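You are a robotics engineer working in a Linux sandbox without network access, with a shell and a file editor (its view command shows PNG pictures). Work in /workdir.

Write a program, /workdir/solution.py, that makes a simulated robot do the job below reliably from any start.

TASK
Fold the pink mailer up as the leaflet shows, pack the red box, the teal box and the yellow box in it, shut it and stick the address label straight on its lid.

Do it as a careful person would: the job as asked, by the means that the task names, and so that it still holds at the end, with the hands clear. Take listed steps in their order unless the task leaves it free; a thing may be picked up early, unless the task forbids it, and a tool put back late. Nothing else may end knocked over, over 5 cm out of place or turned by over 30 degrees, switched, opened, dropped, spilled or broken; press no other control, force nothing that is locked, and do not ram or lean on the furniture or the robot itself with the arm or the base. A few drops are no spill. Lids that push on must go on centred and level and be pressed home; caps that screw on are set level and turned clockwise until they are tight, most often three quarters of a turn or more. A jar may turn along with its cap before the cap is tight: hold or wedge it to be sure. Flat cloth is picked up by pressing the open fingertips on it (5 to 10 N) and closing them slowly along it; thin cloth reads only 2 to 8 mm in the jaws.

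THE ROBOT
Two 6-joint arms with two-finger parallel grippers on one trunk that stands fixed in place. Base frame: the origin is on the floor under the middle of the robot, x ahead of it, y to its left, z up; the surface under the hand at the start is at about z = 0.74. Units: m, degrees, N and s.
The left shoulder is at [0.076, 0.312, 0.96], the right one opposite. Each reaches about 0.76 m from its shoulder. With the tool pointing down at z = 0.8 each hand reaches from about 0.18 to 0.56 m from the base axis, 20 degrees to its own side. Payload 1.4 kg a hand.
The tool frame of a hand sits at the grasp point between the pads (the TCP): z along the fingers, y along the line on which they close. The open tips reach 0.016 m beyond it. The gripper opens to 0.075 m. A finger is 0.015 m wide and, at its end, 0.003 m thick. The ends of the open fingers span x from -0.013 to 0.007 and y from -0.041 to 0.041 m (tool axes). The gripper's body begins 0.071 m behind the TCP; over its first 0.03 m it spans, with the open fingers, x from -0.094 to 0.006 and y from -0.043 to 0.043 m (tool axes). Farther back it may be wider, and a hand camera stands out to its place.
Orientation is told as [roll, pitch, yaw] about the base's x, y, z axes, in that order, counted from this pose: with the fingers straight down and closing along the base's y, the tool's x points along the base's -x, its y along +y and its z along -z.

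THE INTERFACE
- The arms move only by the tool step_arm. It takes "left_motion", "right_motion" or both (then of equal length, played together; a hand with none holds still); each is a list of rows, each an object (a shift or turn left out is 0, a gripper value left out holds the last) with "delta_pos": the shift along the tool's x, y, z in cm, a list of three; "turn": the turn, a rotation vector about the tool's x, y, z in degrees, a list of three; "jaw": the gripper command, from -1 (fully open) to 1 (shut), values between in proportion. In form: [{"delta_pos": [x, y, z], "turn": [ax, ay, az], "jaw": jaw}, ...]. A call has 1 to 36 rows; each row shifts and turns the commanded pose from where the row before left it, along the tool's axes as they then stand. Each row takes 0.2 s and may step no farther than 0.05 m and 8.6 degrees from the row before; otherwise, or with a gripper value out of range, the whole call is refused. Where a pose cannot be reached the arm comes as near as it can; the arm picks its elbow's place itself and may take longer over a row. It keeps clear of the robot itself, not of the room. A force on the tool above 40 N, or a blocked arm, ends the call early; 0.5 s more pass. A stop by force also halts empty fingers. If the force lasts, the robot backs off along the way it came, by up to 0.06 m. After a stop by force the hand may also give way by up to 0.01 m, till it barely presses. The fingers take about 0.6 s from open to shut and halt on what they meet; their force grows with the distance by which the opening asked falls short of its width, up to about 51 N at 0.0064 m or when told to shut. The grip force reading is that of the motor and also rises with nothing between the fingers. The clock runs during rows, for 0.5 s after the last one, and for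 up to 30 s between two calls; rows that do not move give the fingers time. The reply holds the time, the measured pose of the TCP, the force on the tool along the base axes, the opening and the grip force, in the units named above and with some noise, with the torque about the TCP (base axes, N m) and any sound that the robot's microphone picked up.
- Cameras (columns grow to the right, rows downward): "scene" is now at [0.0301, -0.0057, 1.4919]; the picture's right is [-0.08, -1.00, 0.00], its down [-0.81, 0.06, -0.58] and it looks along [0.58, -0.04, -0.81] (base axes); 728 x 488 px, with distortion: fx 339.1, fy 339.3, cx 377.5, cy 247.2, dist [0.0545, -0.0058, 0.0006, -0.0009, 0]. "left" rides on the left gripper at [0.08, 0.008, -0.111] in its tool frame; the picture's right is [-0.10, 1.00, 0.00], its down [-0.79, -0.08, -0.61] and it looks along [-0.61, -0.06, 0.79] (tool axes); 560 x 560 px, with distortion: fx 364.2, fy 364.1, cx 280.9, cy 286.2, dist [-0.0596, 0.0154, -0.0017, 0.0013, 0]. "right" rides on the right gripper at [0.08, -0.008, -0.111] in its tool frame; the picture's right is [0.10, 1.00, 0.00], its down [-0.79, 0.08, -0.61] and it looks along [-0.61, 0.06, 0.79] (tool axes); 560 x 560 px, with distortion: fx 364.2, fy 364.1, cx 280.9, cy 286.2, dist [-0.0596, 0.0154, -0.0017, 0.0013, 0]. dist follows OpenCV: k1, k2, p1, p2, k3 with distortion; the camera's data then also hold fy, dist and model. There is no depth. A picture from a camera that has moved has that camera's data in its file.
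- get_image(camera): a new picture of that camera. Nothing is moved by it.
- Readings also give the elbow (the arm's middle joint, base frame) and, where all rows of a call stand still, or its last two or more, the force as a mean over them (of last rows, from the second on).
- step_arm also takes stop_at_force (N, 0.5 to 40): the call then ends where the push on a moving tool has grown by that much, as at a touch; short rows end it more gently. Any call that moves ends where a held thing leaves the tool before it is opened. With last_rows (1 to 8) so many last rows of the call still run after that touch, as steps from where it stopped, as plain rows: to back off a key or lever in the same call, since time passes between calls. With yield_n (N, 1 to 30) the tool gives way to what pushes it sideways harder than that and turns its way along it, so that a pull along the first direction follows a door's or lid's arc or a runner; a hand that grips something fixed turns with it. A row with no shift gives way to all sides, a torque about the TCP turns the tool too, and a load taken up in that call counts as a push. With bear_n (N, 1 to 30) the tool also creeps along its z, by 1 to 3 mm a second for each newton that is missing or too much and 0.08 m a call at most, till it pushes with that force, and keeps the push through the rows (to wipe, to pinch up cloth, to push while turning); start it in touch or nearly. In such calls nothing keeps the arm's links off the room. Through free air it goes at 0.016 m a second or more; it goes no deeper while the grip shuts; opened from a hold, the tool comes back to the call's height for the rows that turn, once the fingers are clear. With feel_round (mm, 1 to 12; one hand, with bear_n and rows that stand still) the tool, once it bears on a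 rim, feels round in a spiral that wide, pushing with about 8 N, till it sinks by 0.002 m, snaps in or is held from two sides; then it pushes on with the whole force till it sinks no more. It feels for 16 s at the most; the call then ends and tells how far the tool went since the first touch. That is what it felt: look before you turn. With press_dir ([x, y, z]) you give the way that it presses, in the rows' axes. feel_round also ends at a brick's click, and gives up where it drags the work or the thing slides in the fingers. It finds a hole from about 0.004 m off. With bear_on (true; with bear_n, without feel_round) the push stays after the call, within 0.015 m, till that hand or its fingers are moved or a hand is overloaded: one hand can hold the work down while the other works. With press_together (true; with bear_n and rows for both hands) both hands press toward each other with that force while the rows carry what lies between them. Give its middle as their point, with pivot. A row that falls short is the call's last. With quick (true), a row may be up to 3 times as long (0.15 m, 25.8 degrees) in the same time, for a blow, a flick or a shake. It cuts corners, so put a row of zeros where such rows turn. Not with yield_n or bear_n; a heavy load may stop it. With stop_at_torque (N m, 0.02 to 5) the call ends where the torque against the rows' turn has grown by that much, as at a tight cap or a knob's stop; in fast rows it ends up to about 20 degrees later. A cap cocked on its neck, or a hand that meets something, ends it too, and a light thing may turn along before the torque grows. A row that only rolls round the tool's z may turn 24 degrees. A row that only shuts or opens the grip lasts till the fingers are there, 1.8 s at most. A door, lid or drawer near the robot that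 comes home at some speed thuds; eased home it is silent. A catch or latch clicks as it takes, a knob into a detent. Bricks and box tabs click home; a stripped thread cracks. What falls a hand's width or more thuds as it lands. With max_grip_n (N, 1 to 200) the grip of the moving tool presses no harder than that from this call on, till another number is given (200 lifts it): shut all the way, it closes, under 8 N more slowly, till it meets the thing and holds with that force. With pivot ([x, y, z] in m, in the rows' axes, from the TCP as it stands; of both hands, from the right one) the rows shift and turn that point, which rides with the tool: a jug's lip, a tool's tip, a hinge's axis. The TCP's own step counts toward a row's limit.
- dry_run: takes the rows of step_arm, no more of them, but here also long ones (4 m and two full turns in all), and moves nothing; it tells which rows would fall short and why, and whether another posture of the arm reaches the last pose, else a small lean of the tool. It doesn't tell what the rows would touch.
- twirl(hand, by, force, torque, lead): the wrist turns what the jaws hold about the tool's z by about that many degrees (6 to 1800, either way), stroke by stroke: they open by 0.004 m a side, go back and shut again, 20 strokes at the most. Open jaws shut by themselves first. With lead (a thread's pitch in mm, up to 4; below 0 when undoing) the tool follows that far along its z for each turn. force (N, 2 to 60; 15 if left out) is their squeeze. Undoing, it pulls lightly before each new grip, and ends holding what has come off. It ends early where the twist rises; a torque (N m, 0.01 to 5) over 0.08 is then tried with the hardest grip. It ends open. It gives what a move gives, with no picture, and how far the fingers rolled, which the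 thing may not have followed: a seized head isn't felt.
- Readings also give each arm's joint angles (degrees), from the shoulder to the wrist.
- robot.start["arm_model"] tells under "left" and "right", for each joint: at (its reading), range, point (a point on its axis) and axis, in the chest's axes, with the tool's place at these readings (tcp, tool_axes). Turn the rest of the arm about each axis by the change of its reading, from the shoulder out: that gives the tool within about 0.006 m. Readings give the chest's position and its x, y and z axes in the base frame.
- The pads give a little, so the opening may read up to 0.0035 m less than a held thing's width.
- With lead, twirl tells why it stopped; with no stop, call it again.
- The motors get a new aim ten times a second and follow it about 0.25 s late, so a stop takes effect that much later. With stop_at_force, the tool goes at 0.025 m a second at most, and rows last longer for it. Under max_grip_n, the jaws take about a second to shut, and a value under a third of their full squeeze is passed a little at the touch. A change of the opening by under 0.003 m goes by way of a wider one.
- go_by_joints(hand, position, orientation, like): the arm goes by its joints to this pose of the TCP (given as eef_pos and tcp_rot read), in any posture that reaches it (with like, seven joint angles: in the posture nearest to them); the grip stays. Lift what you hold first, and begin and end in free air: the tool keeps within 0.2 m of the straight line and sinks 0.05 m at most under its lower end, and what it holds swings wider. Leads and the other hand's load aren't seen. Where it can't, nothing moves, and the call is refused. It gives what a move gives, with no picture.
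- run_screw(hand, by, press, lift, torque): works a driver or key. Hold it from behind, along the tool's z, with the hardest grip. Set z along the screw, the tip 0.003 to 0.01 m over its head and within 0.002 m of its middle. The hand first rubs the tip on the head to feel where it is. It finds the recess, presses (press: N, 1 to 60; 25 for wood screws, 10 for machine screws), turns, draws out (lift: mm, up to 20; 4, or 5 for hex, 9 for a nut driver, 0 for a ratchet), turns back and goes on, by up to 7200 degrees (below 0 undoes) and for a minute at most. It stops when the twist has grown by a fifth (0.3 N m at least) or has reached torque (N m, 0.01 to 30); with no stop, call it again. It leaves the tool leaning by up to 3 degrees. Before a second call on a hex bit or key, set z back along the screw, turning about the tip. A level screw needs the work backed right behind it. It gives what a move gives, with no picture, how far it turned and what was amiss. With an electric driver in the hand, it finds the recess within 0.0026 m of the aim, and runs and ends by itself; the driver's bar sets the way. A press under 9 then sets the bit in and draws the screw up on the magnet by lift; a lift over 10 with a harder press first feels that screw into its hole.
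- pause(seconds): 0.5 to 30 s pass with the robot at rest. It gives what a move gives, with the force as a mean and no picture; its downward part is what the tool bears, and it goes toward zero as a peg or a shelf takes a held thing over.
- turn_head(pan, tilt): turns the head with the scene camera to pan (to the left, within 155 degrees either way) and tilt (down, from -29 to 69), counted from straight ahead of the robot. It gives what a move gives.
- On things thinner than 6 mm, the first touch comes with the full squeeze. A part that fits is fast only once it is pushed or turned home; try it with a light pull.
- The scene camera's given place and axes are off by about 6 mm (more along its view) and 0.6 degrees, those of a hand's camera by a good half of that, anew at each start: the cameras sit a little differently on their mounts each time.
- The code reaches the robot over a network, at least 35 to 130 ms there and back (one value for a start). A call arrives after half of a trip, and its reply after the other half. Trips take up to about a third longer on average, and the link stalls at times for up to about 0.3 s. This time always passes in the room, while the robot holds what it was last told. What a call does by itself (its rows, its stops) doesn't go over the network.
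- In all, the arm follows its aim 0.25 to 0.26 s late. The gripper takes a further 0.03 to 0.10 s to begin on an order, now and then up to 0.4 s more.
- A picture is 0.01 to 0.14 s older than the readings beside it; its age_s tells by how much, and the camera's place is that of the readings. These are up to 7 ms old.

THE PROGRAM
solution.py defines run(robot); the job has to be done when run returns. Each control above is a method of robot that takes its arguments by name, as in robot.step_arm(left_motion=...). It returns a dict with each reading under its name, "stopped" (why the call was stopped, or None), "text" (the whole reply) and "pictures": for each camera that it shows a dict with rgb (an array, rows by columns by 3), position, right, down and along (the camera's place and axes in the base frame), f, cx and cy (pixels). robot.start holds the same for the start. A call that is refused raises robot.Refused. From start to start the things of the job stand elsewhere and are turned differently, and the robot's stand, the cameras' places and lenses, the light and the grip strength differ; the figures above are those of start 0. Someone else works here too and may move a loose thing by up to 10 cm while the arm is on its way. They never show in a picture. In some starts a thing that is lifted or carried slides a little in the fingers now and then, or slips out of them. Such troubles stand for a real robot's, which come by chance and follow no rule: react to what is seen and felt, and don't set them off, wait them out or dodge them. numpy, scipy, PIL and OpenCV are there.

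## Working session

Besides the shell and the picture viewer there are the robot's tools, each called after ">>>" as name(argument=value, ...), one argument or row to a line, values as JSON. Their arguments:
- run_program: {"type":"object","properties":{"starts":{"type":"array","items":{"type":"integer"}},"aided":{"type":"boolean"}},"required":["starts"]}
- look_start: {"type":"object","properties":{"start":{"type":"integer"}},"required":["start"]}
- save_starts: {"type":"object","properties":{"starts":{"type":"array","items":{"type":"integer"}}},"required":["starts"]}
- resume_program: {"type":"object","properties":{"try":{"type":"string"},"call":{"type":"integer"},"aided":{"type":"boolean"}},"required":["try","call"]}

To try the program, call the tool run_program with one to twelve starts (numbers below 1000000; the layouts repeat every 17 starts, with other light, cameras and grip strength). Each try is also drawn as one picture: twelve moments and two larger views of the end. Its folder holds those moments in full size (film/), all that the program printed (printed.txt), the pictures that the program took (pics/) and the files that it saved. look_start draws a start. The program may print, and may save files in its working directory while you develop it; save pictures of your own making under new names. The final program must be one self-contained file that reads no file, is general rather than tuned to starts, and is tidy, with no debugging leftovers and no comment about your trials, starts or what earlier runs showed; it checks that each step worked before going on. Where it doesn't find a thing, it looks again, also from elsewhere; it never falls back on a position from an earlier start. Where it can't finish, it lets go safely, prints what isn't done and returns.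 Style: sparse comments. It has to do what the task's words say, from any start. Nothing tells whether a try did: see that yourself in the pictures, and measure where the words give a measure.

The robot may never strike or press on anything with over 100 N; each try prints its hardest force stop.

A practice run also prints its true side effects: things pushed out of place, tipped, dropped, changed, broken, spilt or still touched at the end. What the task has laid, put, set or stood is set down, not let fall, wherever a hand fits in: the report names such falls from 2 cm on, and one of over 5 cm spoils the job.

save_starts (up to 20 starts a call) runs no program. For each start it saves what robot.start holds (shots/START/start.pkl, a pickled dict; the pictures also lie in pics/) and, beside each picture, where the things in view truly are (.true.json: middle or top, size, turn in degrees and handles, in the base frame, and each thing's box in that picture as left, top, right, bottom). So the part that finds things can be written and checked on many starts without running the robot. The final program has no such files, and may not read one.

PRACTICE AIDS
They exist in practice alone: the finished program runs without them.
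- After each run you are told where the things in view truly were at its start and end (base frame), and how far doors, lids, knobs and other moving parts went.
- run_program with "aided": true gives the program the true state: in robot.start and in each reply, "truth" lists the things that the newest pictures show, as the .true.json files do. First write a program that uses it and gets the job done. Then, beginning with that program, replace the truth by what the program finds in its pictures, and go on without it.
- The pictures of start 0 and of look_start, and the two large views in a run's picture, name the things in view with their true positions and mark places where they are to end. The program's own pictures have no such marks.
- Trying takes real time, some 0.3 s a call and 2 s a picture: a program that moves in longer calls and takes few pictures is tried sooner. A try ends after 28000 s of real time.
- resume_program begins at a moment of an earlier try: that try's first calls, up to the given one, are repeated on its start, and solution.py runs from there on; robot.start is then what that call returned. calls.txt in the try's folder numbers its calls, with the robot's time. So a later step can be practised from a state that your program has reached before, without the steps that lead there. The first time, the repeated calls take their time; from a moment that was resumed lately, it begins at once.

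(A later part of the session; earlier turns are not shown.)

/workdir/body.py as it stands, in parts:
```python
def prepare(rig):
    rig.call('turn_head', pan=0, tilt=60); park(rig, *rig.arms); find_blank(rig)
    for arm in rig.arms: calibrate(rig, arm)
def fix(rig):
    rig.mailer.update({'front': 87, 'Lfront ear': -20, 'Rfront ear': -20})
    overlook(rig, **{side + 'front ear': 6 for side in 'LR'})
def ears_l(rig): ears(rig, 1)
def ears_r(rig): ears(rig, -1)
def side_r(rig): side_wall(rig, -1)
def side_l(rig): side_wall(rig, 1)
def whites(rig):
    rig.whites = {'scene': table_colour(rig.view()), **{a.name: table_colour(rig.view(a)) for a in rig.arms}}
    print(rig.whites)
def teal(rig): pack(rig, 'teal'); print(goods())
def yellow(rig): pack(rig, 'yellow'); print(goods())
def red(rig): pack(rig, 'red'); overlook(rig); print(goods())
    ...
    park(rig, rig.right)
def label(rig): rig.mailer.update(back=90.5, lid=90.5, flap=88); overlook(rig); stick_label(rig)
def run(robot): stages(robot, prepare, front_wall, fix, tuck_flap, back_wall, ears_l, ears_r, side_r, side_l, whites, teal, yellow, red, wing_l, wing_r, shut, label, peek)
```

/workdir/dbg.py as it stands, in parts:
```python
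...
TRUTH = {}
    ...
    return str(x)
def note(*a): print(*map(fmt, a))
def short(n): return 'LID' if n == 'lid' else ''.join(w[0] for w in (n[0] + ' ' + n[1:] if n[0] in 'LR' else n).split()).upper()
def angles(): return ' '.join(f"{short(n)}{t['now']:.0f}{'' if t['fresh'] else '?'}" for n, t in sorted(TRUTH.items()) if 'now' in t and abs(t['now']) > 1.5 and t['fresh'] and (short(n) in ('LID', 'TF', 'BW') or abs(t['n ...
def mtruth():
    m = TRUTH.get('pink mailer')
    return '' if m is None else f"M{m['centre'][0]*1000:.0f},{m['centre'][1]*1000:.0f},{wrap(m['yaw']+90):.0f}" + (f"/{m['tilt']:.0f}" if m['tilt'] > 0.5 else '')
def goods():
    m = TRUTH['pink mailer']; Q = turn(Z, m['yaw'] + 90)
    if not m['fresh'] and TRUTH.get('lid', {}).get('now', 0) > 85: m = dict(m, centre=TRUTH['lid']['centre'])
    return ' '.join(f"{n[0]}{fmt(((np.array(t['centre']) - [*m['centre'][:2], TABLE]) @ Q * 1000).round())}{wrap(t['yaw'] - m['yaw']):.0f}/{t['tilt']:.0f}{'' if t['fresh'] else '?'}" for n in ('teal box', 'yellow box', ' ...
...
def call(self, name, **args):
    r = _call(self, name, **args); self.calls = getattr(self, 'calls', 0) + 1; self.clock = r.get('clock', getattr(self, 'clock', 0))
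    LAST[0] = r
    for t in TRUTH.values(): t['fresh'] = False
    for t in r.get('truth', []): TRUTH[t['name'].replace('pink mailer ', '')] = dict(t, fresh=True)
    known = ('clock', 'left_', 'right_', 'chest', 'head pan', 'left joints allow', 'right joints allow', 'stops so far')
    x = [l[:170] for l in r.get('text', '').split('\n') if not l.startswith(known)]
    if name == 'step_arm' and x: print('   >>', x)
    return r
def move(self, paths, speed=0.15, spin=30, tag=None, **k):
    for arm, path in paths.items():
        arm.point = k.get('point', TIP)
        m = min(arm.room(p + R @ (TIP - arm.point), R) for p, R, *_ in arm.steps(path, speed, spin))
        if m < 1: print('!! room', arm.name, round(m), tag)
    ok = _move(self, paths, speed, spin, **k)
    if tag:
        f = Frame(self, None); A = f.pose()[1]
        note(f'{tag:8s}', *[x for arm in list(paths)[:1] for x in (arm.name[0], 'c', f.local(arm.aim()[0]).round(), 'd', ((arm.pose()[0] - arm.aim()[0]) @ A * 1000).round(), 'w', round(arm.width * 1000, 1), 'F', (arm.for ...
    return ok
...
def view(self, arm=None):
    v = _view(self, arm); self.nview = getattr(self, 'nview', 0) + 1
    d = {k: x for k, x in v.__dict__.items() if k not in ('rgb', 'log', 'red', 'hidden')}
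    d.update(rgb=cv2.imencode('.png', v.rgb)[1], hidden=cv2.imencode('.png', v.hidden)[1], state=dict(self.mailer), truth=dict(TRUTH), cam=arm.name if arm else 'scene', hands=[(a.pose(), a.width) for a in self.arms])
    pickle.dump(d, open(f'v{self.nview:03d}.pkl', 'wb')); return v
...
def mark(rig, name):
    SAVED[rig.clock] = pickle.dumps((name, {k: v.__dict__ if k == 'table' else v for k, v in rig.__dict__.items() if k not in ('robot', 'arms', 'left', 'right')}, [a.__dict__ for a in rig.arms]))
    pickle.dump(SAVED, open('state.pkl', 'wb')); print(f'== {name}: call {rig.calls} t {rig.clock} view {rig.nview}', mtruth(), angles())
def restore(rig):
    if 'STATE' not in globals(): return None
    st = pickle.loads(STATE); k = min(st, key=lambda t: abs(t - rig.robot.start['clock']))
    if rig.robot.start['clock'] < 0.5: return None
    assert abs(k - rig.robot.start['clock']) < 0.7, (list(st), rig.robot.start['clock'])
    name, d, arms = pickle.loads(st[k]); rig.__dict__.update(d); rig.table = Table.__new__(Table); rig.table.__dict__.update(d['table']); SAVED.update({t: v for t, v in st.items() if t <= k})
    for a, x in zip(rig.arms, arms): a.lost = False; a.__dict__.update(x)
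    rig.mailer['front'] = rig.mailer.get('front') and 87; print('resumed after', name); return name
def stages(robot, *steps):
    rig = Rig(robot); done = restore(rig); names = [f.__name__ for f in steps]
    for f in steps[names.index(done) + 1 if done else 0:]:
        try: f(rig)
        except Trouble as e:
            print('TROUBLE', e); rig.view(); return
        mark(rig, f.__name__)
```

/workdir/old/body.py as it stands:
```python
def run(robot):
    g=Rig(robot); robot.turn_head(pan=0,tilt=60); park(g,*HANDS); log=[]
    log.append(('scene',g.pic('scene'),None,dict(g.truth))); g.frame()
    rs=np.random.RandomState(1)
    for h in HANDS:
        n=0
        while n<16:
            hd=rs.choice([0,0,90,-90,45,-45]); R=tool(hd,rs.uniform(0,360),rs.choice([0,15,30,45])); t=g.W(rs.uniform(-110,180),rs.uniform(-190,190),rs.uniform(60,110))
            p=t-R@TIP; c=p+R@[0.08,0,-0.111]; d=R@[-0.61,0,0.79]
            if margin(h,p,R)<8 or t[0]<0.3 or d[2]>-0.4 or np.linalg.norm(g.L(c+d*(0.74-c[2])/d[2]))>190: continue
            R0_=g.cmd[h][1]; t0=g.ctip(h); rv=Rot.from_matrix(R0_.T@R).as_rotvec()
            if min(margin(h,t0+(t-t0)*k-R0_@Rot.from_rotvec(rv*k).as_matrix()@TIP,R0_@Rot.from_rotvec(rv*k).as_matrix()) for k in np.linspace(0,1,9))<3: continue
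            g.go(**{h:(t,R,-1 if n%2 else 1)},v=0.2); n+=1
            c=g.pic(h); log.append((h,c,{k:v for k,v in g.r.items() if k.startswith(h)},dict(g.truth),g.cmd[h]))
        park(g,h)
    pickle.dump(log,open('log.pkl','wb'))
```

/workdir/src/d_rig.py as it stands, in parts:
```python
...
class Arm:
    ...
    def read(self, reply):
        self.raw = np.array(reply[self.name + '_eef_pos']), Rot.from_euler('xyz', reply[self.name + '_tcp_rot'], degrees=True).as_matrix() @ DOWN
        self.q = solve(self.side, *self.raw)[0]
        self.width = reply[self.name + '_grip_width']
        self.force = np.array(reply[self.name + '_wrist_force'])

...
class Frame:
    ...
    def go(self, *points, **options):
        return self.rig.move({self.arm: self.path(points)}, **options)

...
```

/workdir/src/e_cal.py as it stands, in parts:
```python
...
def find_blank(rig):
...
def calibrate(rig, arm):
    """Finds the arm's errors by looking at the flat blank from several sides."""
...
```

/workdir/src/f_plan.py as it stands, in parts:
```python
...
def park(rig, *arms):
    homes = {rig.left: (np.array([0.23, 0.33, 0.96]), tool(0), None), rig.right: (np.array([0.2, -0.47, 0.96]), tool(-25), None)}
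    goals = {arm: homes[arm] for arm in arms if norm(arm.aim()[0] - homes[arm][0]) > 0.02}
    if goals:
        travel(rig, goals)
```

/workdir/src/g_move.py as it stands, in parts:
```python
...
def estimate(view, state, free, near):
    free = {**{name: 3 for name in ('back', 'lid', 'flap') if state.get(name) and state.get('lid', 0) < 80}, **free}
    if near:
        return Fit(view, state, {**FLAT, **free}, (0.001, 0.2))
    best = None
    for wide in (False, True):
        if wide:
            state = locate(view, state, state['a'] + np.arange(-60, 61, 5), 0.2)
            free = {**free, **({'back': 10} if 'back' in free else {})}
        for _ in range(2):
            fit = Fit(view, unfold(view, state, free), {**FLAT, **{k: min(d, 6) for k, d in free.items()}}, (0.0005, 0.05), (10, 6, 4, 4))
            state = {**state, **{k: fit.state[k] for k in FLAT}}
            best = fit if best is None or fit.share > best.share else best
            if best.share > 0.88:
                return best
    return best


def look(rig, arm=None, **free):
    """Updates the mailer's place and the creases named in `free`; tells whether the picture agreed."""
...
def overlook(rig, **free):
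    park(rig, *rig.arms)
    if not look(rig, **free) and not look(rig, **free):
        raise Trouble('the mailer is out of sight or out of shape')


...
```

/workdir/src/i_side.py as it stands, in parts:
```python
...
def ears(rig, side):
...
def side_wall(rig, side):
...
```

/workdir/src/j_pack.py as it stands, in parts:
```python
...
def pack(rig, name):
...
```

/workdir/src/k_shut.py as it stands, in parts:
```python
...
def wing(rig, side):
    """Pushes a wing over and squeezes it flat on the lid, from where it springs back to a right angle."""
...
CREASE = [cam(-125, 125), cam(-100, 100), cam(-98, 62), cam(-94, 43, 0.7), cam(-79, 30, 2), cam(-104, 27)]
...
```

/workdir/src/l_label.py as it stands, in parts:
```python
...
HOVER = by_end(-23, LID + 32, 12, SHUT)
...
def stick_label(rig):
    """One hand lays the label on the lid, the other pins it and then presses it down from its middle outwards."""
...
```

```bash
cd /workdir && cat src/k_shut.py src/l_label.py; cat tv.py show.py; ls; ls runs | tail -5; du -sh runs; df -h . | tail -1
```

```text
def at_lid(v, r, n, opening, slope=93):
    """A hand that straddles the open lid from the side, its front finger n mm before the lid."""
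    Q = turn(Y, 90 - slope)
    return (*[58, 0, 62] + Q @ [opening * 500 - n, v, r], Q @ tool(-90, 0, 55), opening)


WING = [(165, 75, -20, 0.03), (120, 60, -15, 0.03), (118, 60, 15, 0.05), (106, 60, 36, 0.06), (88, 60, 44, 0.052), (68, 60, 40, 0.043), (55, 60, 30, 0.033)]


def wing_job(rig, side):
    slope = min(93, rig.mailer['back'] + rig.mailer['lid'])
    return side_job(rig, side, [at_lid(*p, slope) for p in WING[:2]] + [at_lid(*p) for p in WING[2:]])


def wing(rig, side):
    """Pushes a wing over and squeezes it flat on the lid, from where it springs back to a right angle."""
    work, hold = arrange(rig, wing_job(rig, side), wing_job(rig, -side))
    m, name = work.frame, SIDES[side] + 'wing'
    take(hold)
    m.reach(work.points[0])
    look(rig, m.arm)
    m.go(work.points[1], speed=0.08, free=True)
    for p in pushing(work.points[2:], 0.7):
        m.go(p, speed=0.06, tag='wing')
    m.go((*at_lid(55, 60, 0, SHUT), FREE), speed=0.06, wait=3, tag='flat')
    m.go(at_lid(55, 60, 30, 0.06), at_lid(120, 65, 35, 0.07), at_lid(175, 80, 35, 0.07), speed=0.06, tag='off')
    rig.mailer.update({name: 50, 'lid': 92 - rig.mailer['back']})
    let_go(hold)
    overlook(rig, lid=8, **{name: 14})


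def on_lid(open_by, r, flap=0, d=0):
    """A point r mm along the lid and d mm on along its flap."""
    x, _, z = arc(r, open_by) + arc(d, open_by - flap)
    return 55 - x, 0, 63 + z


def fork(tilt, back=0, push=FREE):
    """One fingertip behind the back wall, the other above the lid, which is then about 12 degrees less open than the tilt."""
    x, _, z = arc(37.5, tilt)
    return 58 + back - x, 0, 45 + z, (-90, tilt, 0), OPEN, push


def cam(x, z, ahead=0, nod=40):
    """Both open fingers, the edges on their heel's side upright."""
    return x, 0, z, (0, 0, 0, nod), 0.07, (ahead, 0, 0)


LOWER = [(115, 0, 205, (-90, 50, 0), SHUT)] + [(*on_lid(deg, r), (-90, lean, 0)) for deg, r, lean in (
    (97, 150, 50), (85, 150, 50), (71, 150, 48), (57, 140, 42), (45, 115, 35), (33, 95, 28), (20, 85, 20), (6, 85, 15))]
CREASE = [cam(-125, 125), cam(-100, 100), cam(-98, 62), cam(-94, 43, 0.7), cam(-79, 30, 2), cam(-104, 27)]
EDGE = [(cam(x, z, ahead), tilt) for x, z, ahead, tilt in ((-125, 58, 0, 25), (-110, 58, 0.7, 26), (-96, 58, 2, 34), (-72, 63, 2.8, 46), (-50, 72, 3, 51))]


def shut_job(rig):
    return [ways(rig, [(0, 0, 0)], CREASE + [p for p, _ in EDGE])[::2], ways(rig, [(0, 0, 0)], LOWER + [fork(60, 20), fork(15)])]


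def shut(rig):
    work, hold = arrange(rig, shut_job(rig))
    m, back = work.frame, hold.frame
    back.reach(LOWER[0])
    look(rig, back.arm)
    back.go(LOWER[1], speed=0.08, free=True)
    back.go(*LOWER[2:], speed=0.08, tag='lower')
    back.go(LOWER[-3], (20, 0, 160, (-90, 45, 0)), free=True, tag='off')
    rig.mailer.update(lid=133 - rig.mailer['back'], flap=3)
    m.reach(CREASE[0])
    look(rig, m.arm, lid=6, flap=5)
    back.go(fork(60, 20), free=True)
    look(rig, back.arm, lid=5, flap=5)
    back.go(fork(56, 2), fork(40), fork(25, 0, (0, 0, -1)), speed=0.06, tag='fork')
    for p in CREASE[1:]:
        m.go(p, speed=0.08, tag='crease')
    m.go(cam(-125, 35), EDGE[0][0], free=True, tag='away')
    for p, tilt in EDGE[1:]:
        rig.move({m.arm: m.path([p]), back.arm: back.path([fork(tilt, 0, (-p[5][0], 0, -0.5))])}, speed=0.06, tag='edge')
        note('      back', back.tip(), back.local(back.arm.aim()[0]))
    rig.view(m.arm)
    for tilt, force in ((40, 2), (30, 3), (30, 5), (30, 7), (30, 9)):
        back.go(fork(tilt, 0, (-1.5, 0, -force)), speed=0.06, tag='down')
        p, R = back.arm.pose()
        height = max(back.local(p + R @ Y * s * OPEN / 2)[2] for s in (1, -1))
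        note('      front', m.tip(), height)
        if height < 91:
            break
    rig.view(m.arm)
    rig.move({m.arm: m.path([cam(-95, 78)]), back.arm: back.path([fork(28, 2, (0, 0, -2))])}, speed=0.06, tag='out')
    back.go(fork(14, 3, (0, 0, -6)), speed=0.06, tag='home')
    back.go(fork(20, 5), (40, 0, 130), speed=0.06, tag='off')
    rig.mailer.update(lid=181 - rig.mailer['back'], flap=89)
    m.go(CREASE[0], free=True)
    look(rig, m.arm, lid=6)
    overlook(rig, lid=6)


FEEDER, LID, SPOT = 75, 62.5, -22
LABEL = np.array([0.04, 0.025, 0])
BORDERS = [(np.linspace(a, b, 14) * LABEL, n) for a, b, n in (
    ((1, -0.8, 0), (1, 0.8, 0), X), ((-0.9, 1, 0), (0.9, 1, 0), Y), ((-0.9, -1, 0), (0.9, -1, 0), -Y), ((-1, -0.8, 0), (-1, 0.8, 0), -X))]


def see_label(view, near, reach, swing, height, slope=0):
    """The place of the label, within `reach` and `swing` of a place, or None."""
    light = cv2.morphologyEx(view.log[..., 1], cv2.MORPH_CLOSE, np.ones((3, 3), np.uint8))

    def pixels(P, places):
        return view.project(spread(P @ turn(Y, slope).T + (TABLE + height / 1000) * Z, places)[0])

    def contrast(places, d):
        uv = pixels(np.vstack([P + s * d * n for s in (-1, 1) for P, n in BORDERS]), places)
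        (inner, outer), seen = view.sample(light, uv).reshape(-1, 2, 4, 14).swapaxes(0, 1), view.open_at(uv).reshape(-1, 2, 4, 14).all(1)
        return (np.minimum(inner - outer, 1) * seen).sum(-1) / np.maximum(seen.sum(-1), 5)
    offs = np.arange(-reach, reach + 0.001, 0.005)
    places = near + corners(offs, offs, (0,))
    places = places[view.sample(light, pixels(corners((-0.02, 0.02), (-0.015, 0.015), (0,)), places)).max(1) > view.white[1] - 0.6]
    if not len(places):
        return None
    scores = {a: contrast(places + a * Z, 0.005)[:, :3].min(1) for a in range(-swing, swing + 1, 8)}
    a = max(scores, key=lambda a: scores[a].max())
    place = places[scores[a].argmax()] + a * Z
    for d in (0.004, 0.0025, 0.0015, 0.001):
        tries = place + corners(*np.outer([d, d, 1300 * d], np.linspace(-1, 1, 9)))
        score = contrast(tries, d).sum(1)
        place = np.average(tries, 0, np.exp(30 * (score - score.max())))
    note('   label', place * [1000, 1000, 1], contrast(place[None], 0.003)[0] * 10)
    return dict(zip('xya', place)) if contrast(place[None], 0.003)[0, :3].min() > 0.2 else None


def by_end(x, z, slope, opening, back=0):
    """Fingers above and below the label, pointing along it and downward by `slope`."""
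    dx, _, dz = arc(back, slope)
    return x - dx, 0, z + dz, (-90, slope - 90, 0), opening


def take_label(rig):
    """Grips the end that juts out from the feeder, and peels the label off."""
    arm = rig.right
    label = find(rig, arm, lambda view: see_label(view, np.array([0.42, -0.38, 0]), 0.27, 64, FEEDER), 'label')
    Frame(rig, arm, thing=label).reach((-35, 0, FEEDER + 50, (0, 0, 0, 18), OPEN))
    label = see_label(rig.view(arm), place_of(label), 0.03, 16, FEEDER)
    if not label:
        raise Trouble('the label is not where it was seen')
    m = Frame(rig, arm, thing=label)
    grips = [Way(m, [by_end(-26, FEEDER + 2, slope, 0.036, 45), by_end(-26, FEEDER + 2, slope, 0.036), by_end(-26, FEEDER + 70, slope, SHUT)])
             for slope in range(20, 61, 5)]
    before, at, up = max(grips, key=lambda way: min(way.margin(place_of(label)[None], 2)[0], 7)).points
    note('   slope', 90 + at[3][1])
    m.reach(before)
    m.go(at, speed=0.05, free=True)
    m.go((*at[:4], SHUT), wait=3)
    m.go(up, speed=0.04, free=True, tag='peeled')
    arm.load = 0.07


HOVER = by_end(-23, LID + 32, 12, SHUT)
BESIDE = (80, 0, LID + 55, (-90, 30, 0), SHUT)


def dab(u, lean=15):
    return [(u, 0, LID + 6, (-90, lean, 0), SHUT, FREE), (u, 0, LID - 1, None, None, (0, 0, -5)), (u, 0, LID - 1), (u, 0, LID + 6, None, None, FREE)]


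def label_job(rig):
    return [ways(rig, [(0, SPOT, 0)], [HOVER, by_end(-25, LID + 5, 18, SHUT), by_end(-80, LID + 9, 18, SHUT)], [rig.right]),
            ways(rig, [(0, SPOT, 0)], [BESIDE, *dab(0, 30), *dab(-40)], [rig.left])]


def stick_label(rig):
    """One hand lays the label on the lid, the other pins it and then presses it down from its middle outwards."""
    work, press = arrange(rig, label_job(rig))
    m, p = work.frame, press.frame
    take_label(rig)
    look(rig)
    m.reach(by_end(-23, LID + 55, 12, SHUT))
    check(rig, None)
    goal = np.array([*m.pose()[0][:2], rig.mailer['a']])
    lay = Frame(rig, m.arm, flip=m.flip, thing=dict(zip('xya', goal)))
    for _ in range(3):
        lay.go(HOVER, speed=0.05, free=True)
        held = see_label(rig.view(), goal, 0.025, 16, lay.tip()[2] - 8, 17)
        note(goods())
        if not held:
            raise Trouble('the label is not in the hand')
        off = place_of(held) - goal
        note('   off', off * [1000, 1000, 1])
        lay.thing = dict(zip('xya', place_of(lay.thing) - off))
        if norm(off * [1000, 1000, 2]) < 3:
            break
    p.reach(BESIDE)
    lay.go(HOVER, by_end(-23, LID + 18, 14, SHUT), by_end(-24, LID + 6, 18, SHUT), speed=0.04, tag='lay')
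    note(goods())
    p.go((20, 0, LID + 25), dab(20, 30)[0], free=True)
    p.go(*dab(20, 30), *dab(10, 30), *dab(0, 30)[:3], speed=0.05, tag='dab')
    lay.go(by_end(-24, LID + 10, 18, 0.01), by_end(-24, LID + 10, 18, 0.01), by_end(-70, LID + 10, 18, 0.01), speed=0.03, tag='out')
    m.arm.load = 0
    lay.go(by_end(-130, LID + 50, 25, 0.01))
    p.go(dab(0, 30)[3], dab(0)[0], speed=0.05, free=True)
    note(TRUTH['address label'], goods())
    for way in (1, -1):
        for u in range(2, 40, 5):
            p.go(*dab(u * way)[:3], speed=0.05, tag='dab'); p.go(dab(u * way)[3], speed=0.05)
        note(TRUTH['address label'], goods())
    p.go(BESIDE, free=True)
    rig.view(p.arm)
    overlook(rig)
    stuck = see_label(rig.view(), goal, 0.025, 16, LID)
    note('   stuck', m.local(np.array([stuck['x'], stuck['y'], TABLE])), stuck['a'] - rig.mailer['a'], goods())
import pickle,glob,sys,os,json,time
for f in sorted(glob.glob('/workdir/src/*.py')):
    exec(compile(open(f).read(),f,'exec'))
np.set_printoptions(precision=4,suppress=True,linewidth=200)
def draw(v,S,fit=None,sc=1):
    im=cv2.resize(v.rgb[:,:,::-1].copy(),None,fx=sc,fy=sc,interpolation=cv2.INTER_CUBIC); e=None if fit is None else fit.e
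    cs,_=cv2.findContours(cv2.resize(v.hidden,None,fx=sc,fy=sc),cv2.RETR_LIST,cv2.CHAIN_APPROX_NONE); cv2.drawContours(im,cs,-1,(0,200,200),1)
    for p in v.project(rim(S)[0],e): cv2.circle(im,tuple(np.clip((p+.5)*sc,-9999,9999).astype(int).tolist()),1,(255,80,0),-1)
    if fit is not None and fit.count:
        for p,r in zip(fit.edges[1],fit.edges[3]): cv2.circle(im,tuple(((p+.5)*sc).astype(int).tolist()),1,(0,255,0) if abs(r)<2 else (0,0,255),-1)
    return im
def sheet(ims,cols,sc=1,path='/workdir/tmp/a.png'):
    ims=[cv2.resize(i,None,fx=sc,fy=sc,interpolation=cv2.INTER_AREA) for i in ims]; H=max(i.shape[0] for i in ims); W=max(i.shape[1] for i in ims)
    ims=[cv2.copyMakeBorder(i,0,H-i.shape[0],0,W-i.shape[1],cv2.BORDER_CONSTANT) for i in ims]
    while len(ims)%cols: ims.append(np.zeros_like(ims[0]))
    cv2.imwrite(path,np.vstack([np.hstack(ims[k:k+cols]) for k in range(0,len(ims),cols)]))
def load(run,n):
    d=pickle.load(open(glob.glob(f'/workdir/runs/{run}*/v{n:03d}.pkl')[0],'rb')); v=View.__new__(View); v.__dict__.update(d)
    v.rgb=cv2.imdecode(d['rgb'],1); v.hidden=cv2.imdecode(d['hidden'],0); v.log=np.log(cv2.GaussianBlur(v.rgb.astype(np.float32),(0,0),0.7)+3); v.red=v.log[...,0]-v.log[...,1]; return v
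TN={'front':'front wall','back':'back wall','lid':'lid','flap':'tuck flap'}
for n,w in (('L','left '),('R','right ')): TN.update({n+'front ear':w+'front ear',n+'back ear':w+'back ear',n+'outer':w+'outer wall',n+'top':w+'wall top',n+'inner':w+'inner wall',n+'wing':w+'lid wing'})
def tstate(v): return {**v.state,**{k:v.truth[t]['now'] for k,t in TN.items() if t in v.truth}}
def shot(s):
    st=pickle.load(open(f'/workdir/shots/{s}/start.pkl','rb')); v=View(st['pictures']['scene']); arms=Arm('left',st),Arm('right',st); v.hide(arms[0].parts()+arms[1].parts())
    T={t['name']:t for t in (lambda j: j if isinstance(j,list) else j.get('things',j))(json.load(open(glob.glob(f'/workdir/shots/{s}/pics/*scene.true.json')[0])))}
    return v,T
exec(open('/workdir/tv.py').read())
# show.py run cols scale n...   (scene views are cropped about the mailer); n with 'o' draws the model
a=sys.argv; ims=[]
for n in a[4:]:
    v=load(a[1],int(n.rstrip('ot'))); im=draw(v,tstate(v) if n[-1]=='t' else v.state) if n[-1] in 'ot' else v.rgb[:,:,::-1].copy()
    if v.cam=='scene':
        c=v.project(np.array([v.state['x'],v.state['y'],0.8])).astype(int); x=int(np.clip(c[0]-140,0,448)); y=int(np.clip(c[1]-160,0,208)); im=cv2.resize(im[y:y+280,x:x+280],(560,560),interpolation=cv2.INTER_CUBIC)
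    cv2.putText(im,n+' '+v.cam,(4,22),0,0.8,(0,255,255),2); ims.append(im)
sheet(ims,int(a[2]),float(a[3]))
body.py
body_full.py
body_main.py
col.py
crop.py
dbg.py
dry.py
fake.py
geo.py
kin.py
lib0.py
lib1.py
lib2.py
mail.py
mk
old
pics
plan.py
runs
sheet.py
shots
show.py
solution.py
src
start0
state.pkl
t.py
tmp
tv.py
vis.py
079_start11
080_start11
081_start11
082_start11
083_start11
2.3G	runs
/dev/vda        252G  3.8G   78G   5% /
```

```bash
cd /workdir && python3 - <<'E'
import re
s=open('dbg.py').read()
s=s.replace("def note(*a): print(*map(fmt, a))","def note(*a):\n    with open('log.txt', 'a') as f: print(*map(fmt, a), file=f)")
s=s.replace("print('   >>', x)","note('   >>', x)").replace("print('!! room'","note('!! room'").replace("print(f'== {name}","note(f'== {name}").replace("print('resumed after', name)","note('resumed after', name)")
s=s.replace("print('TROUBLE', e); rig.view(); return","print('TROUBLE', f.__name__, e); note('TROUBLE', e, mtruth(), angles()); rig.view(); return")
s=s.replace("rig.mailer['front'] = rig.mailer.get('front') and 87; ","")
s=s.replace("m = TRUTH['pink mailer']; Q","m = TRUTH.get('pink mailer')\n    if not m: return ''\n    Q")
open('dbg.py','w').write(s)
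open('body.py','w').write('''def prepare(rig):
    rig.call('turn_head', pan=0, tilt=60); park(rig, *rig.arms); find_blank(rig)
    for arm in rig.arms: calibrate(rig, arm)
def ears_l(rig): ears(rig, 1)
def ears_r(rig): ears(rig, -1)
def side_r(rig): side_wall(rig, -1)
def side_l(rig): side_wall(rig, 1)
def teal(rig): pack(rig, 'teal'); note(goods())
def yellow(rig): pack(rig, 'yellow'); note(goods())
def red(rig): pack(rig, 'red'); note(goods())
def wing_l(rig): wing(rig, 1)
def wing_r(rig): wing(rig, -1)
def label(rig): stick_label(rig); print('END', angles(), goods())
def run(robot): stages(robot, prepare, front_wall, tuck_flap, back_wall, ears_l, ears_r, side_r, side_l, teal, yellow, red, wing_l, wing_r, shut, label)
''')
s=open('src/k_shut.py').read()
s=s.replace("""    rig.mailer.update(lid=181 - rig.mailer['back'], flap=89)
    m.go(CREASE[0], free=True)
    look(rig, m.arm, lid=6)
    overlook(rig, lid=6)""","""    rig.mailer.update(back=90.5, lid=90.5, flap=88)
    m.go(CREASE[0], free=True)
    look(rig, m.arm)
    overlook(rig)""")
open('src/k_shut.py','w').write(s)
s=open('src/l_label.py').read()
s=s.replace("for _ in range(3):\n        lay.go(HOVER","for _ in range(2):\n        lay.go(HOVER").replace("[1000, 1000, 2]) < 3:","[1000, 1000, 2]) < 4.5:").replace("note(TRUTH['address label'], goods())","note(TRUTH.get('address label'), goods())")
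open('src/l_label.py','w').write(s)
E
./mk; ls runs/083_start11 | head -30; cat runs/083_start11/calls.txt | tail -3
```

```text
06:21:03
calls.txt
film
film.png
pics
printed.txt
solution.py
state.pkl
v095.pkl
v096.pkl
v097.pkl
v098.pkl
v099.pkl
v100.pkl
v101.pkl
v102.pkl
v103.pkl
v104.pkl
v105.pkl
v106.pkl
v107.pkl
445 692.6 s step_arm
446 692.8 s get_image
447 696.6 s step_arm
```

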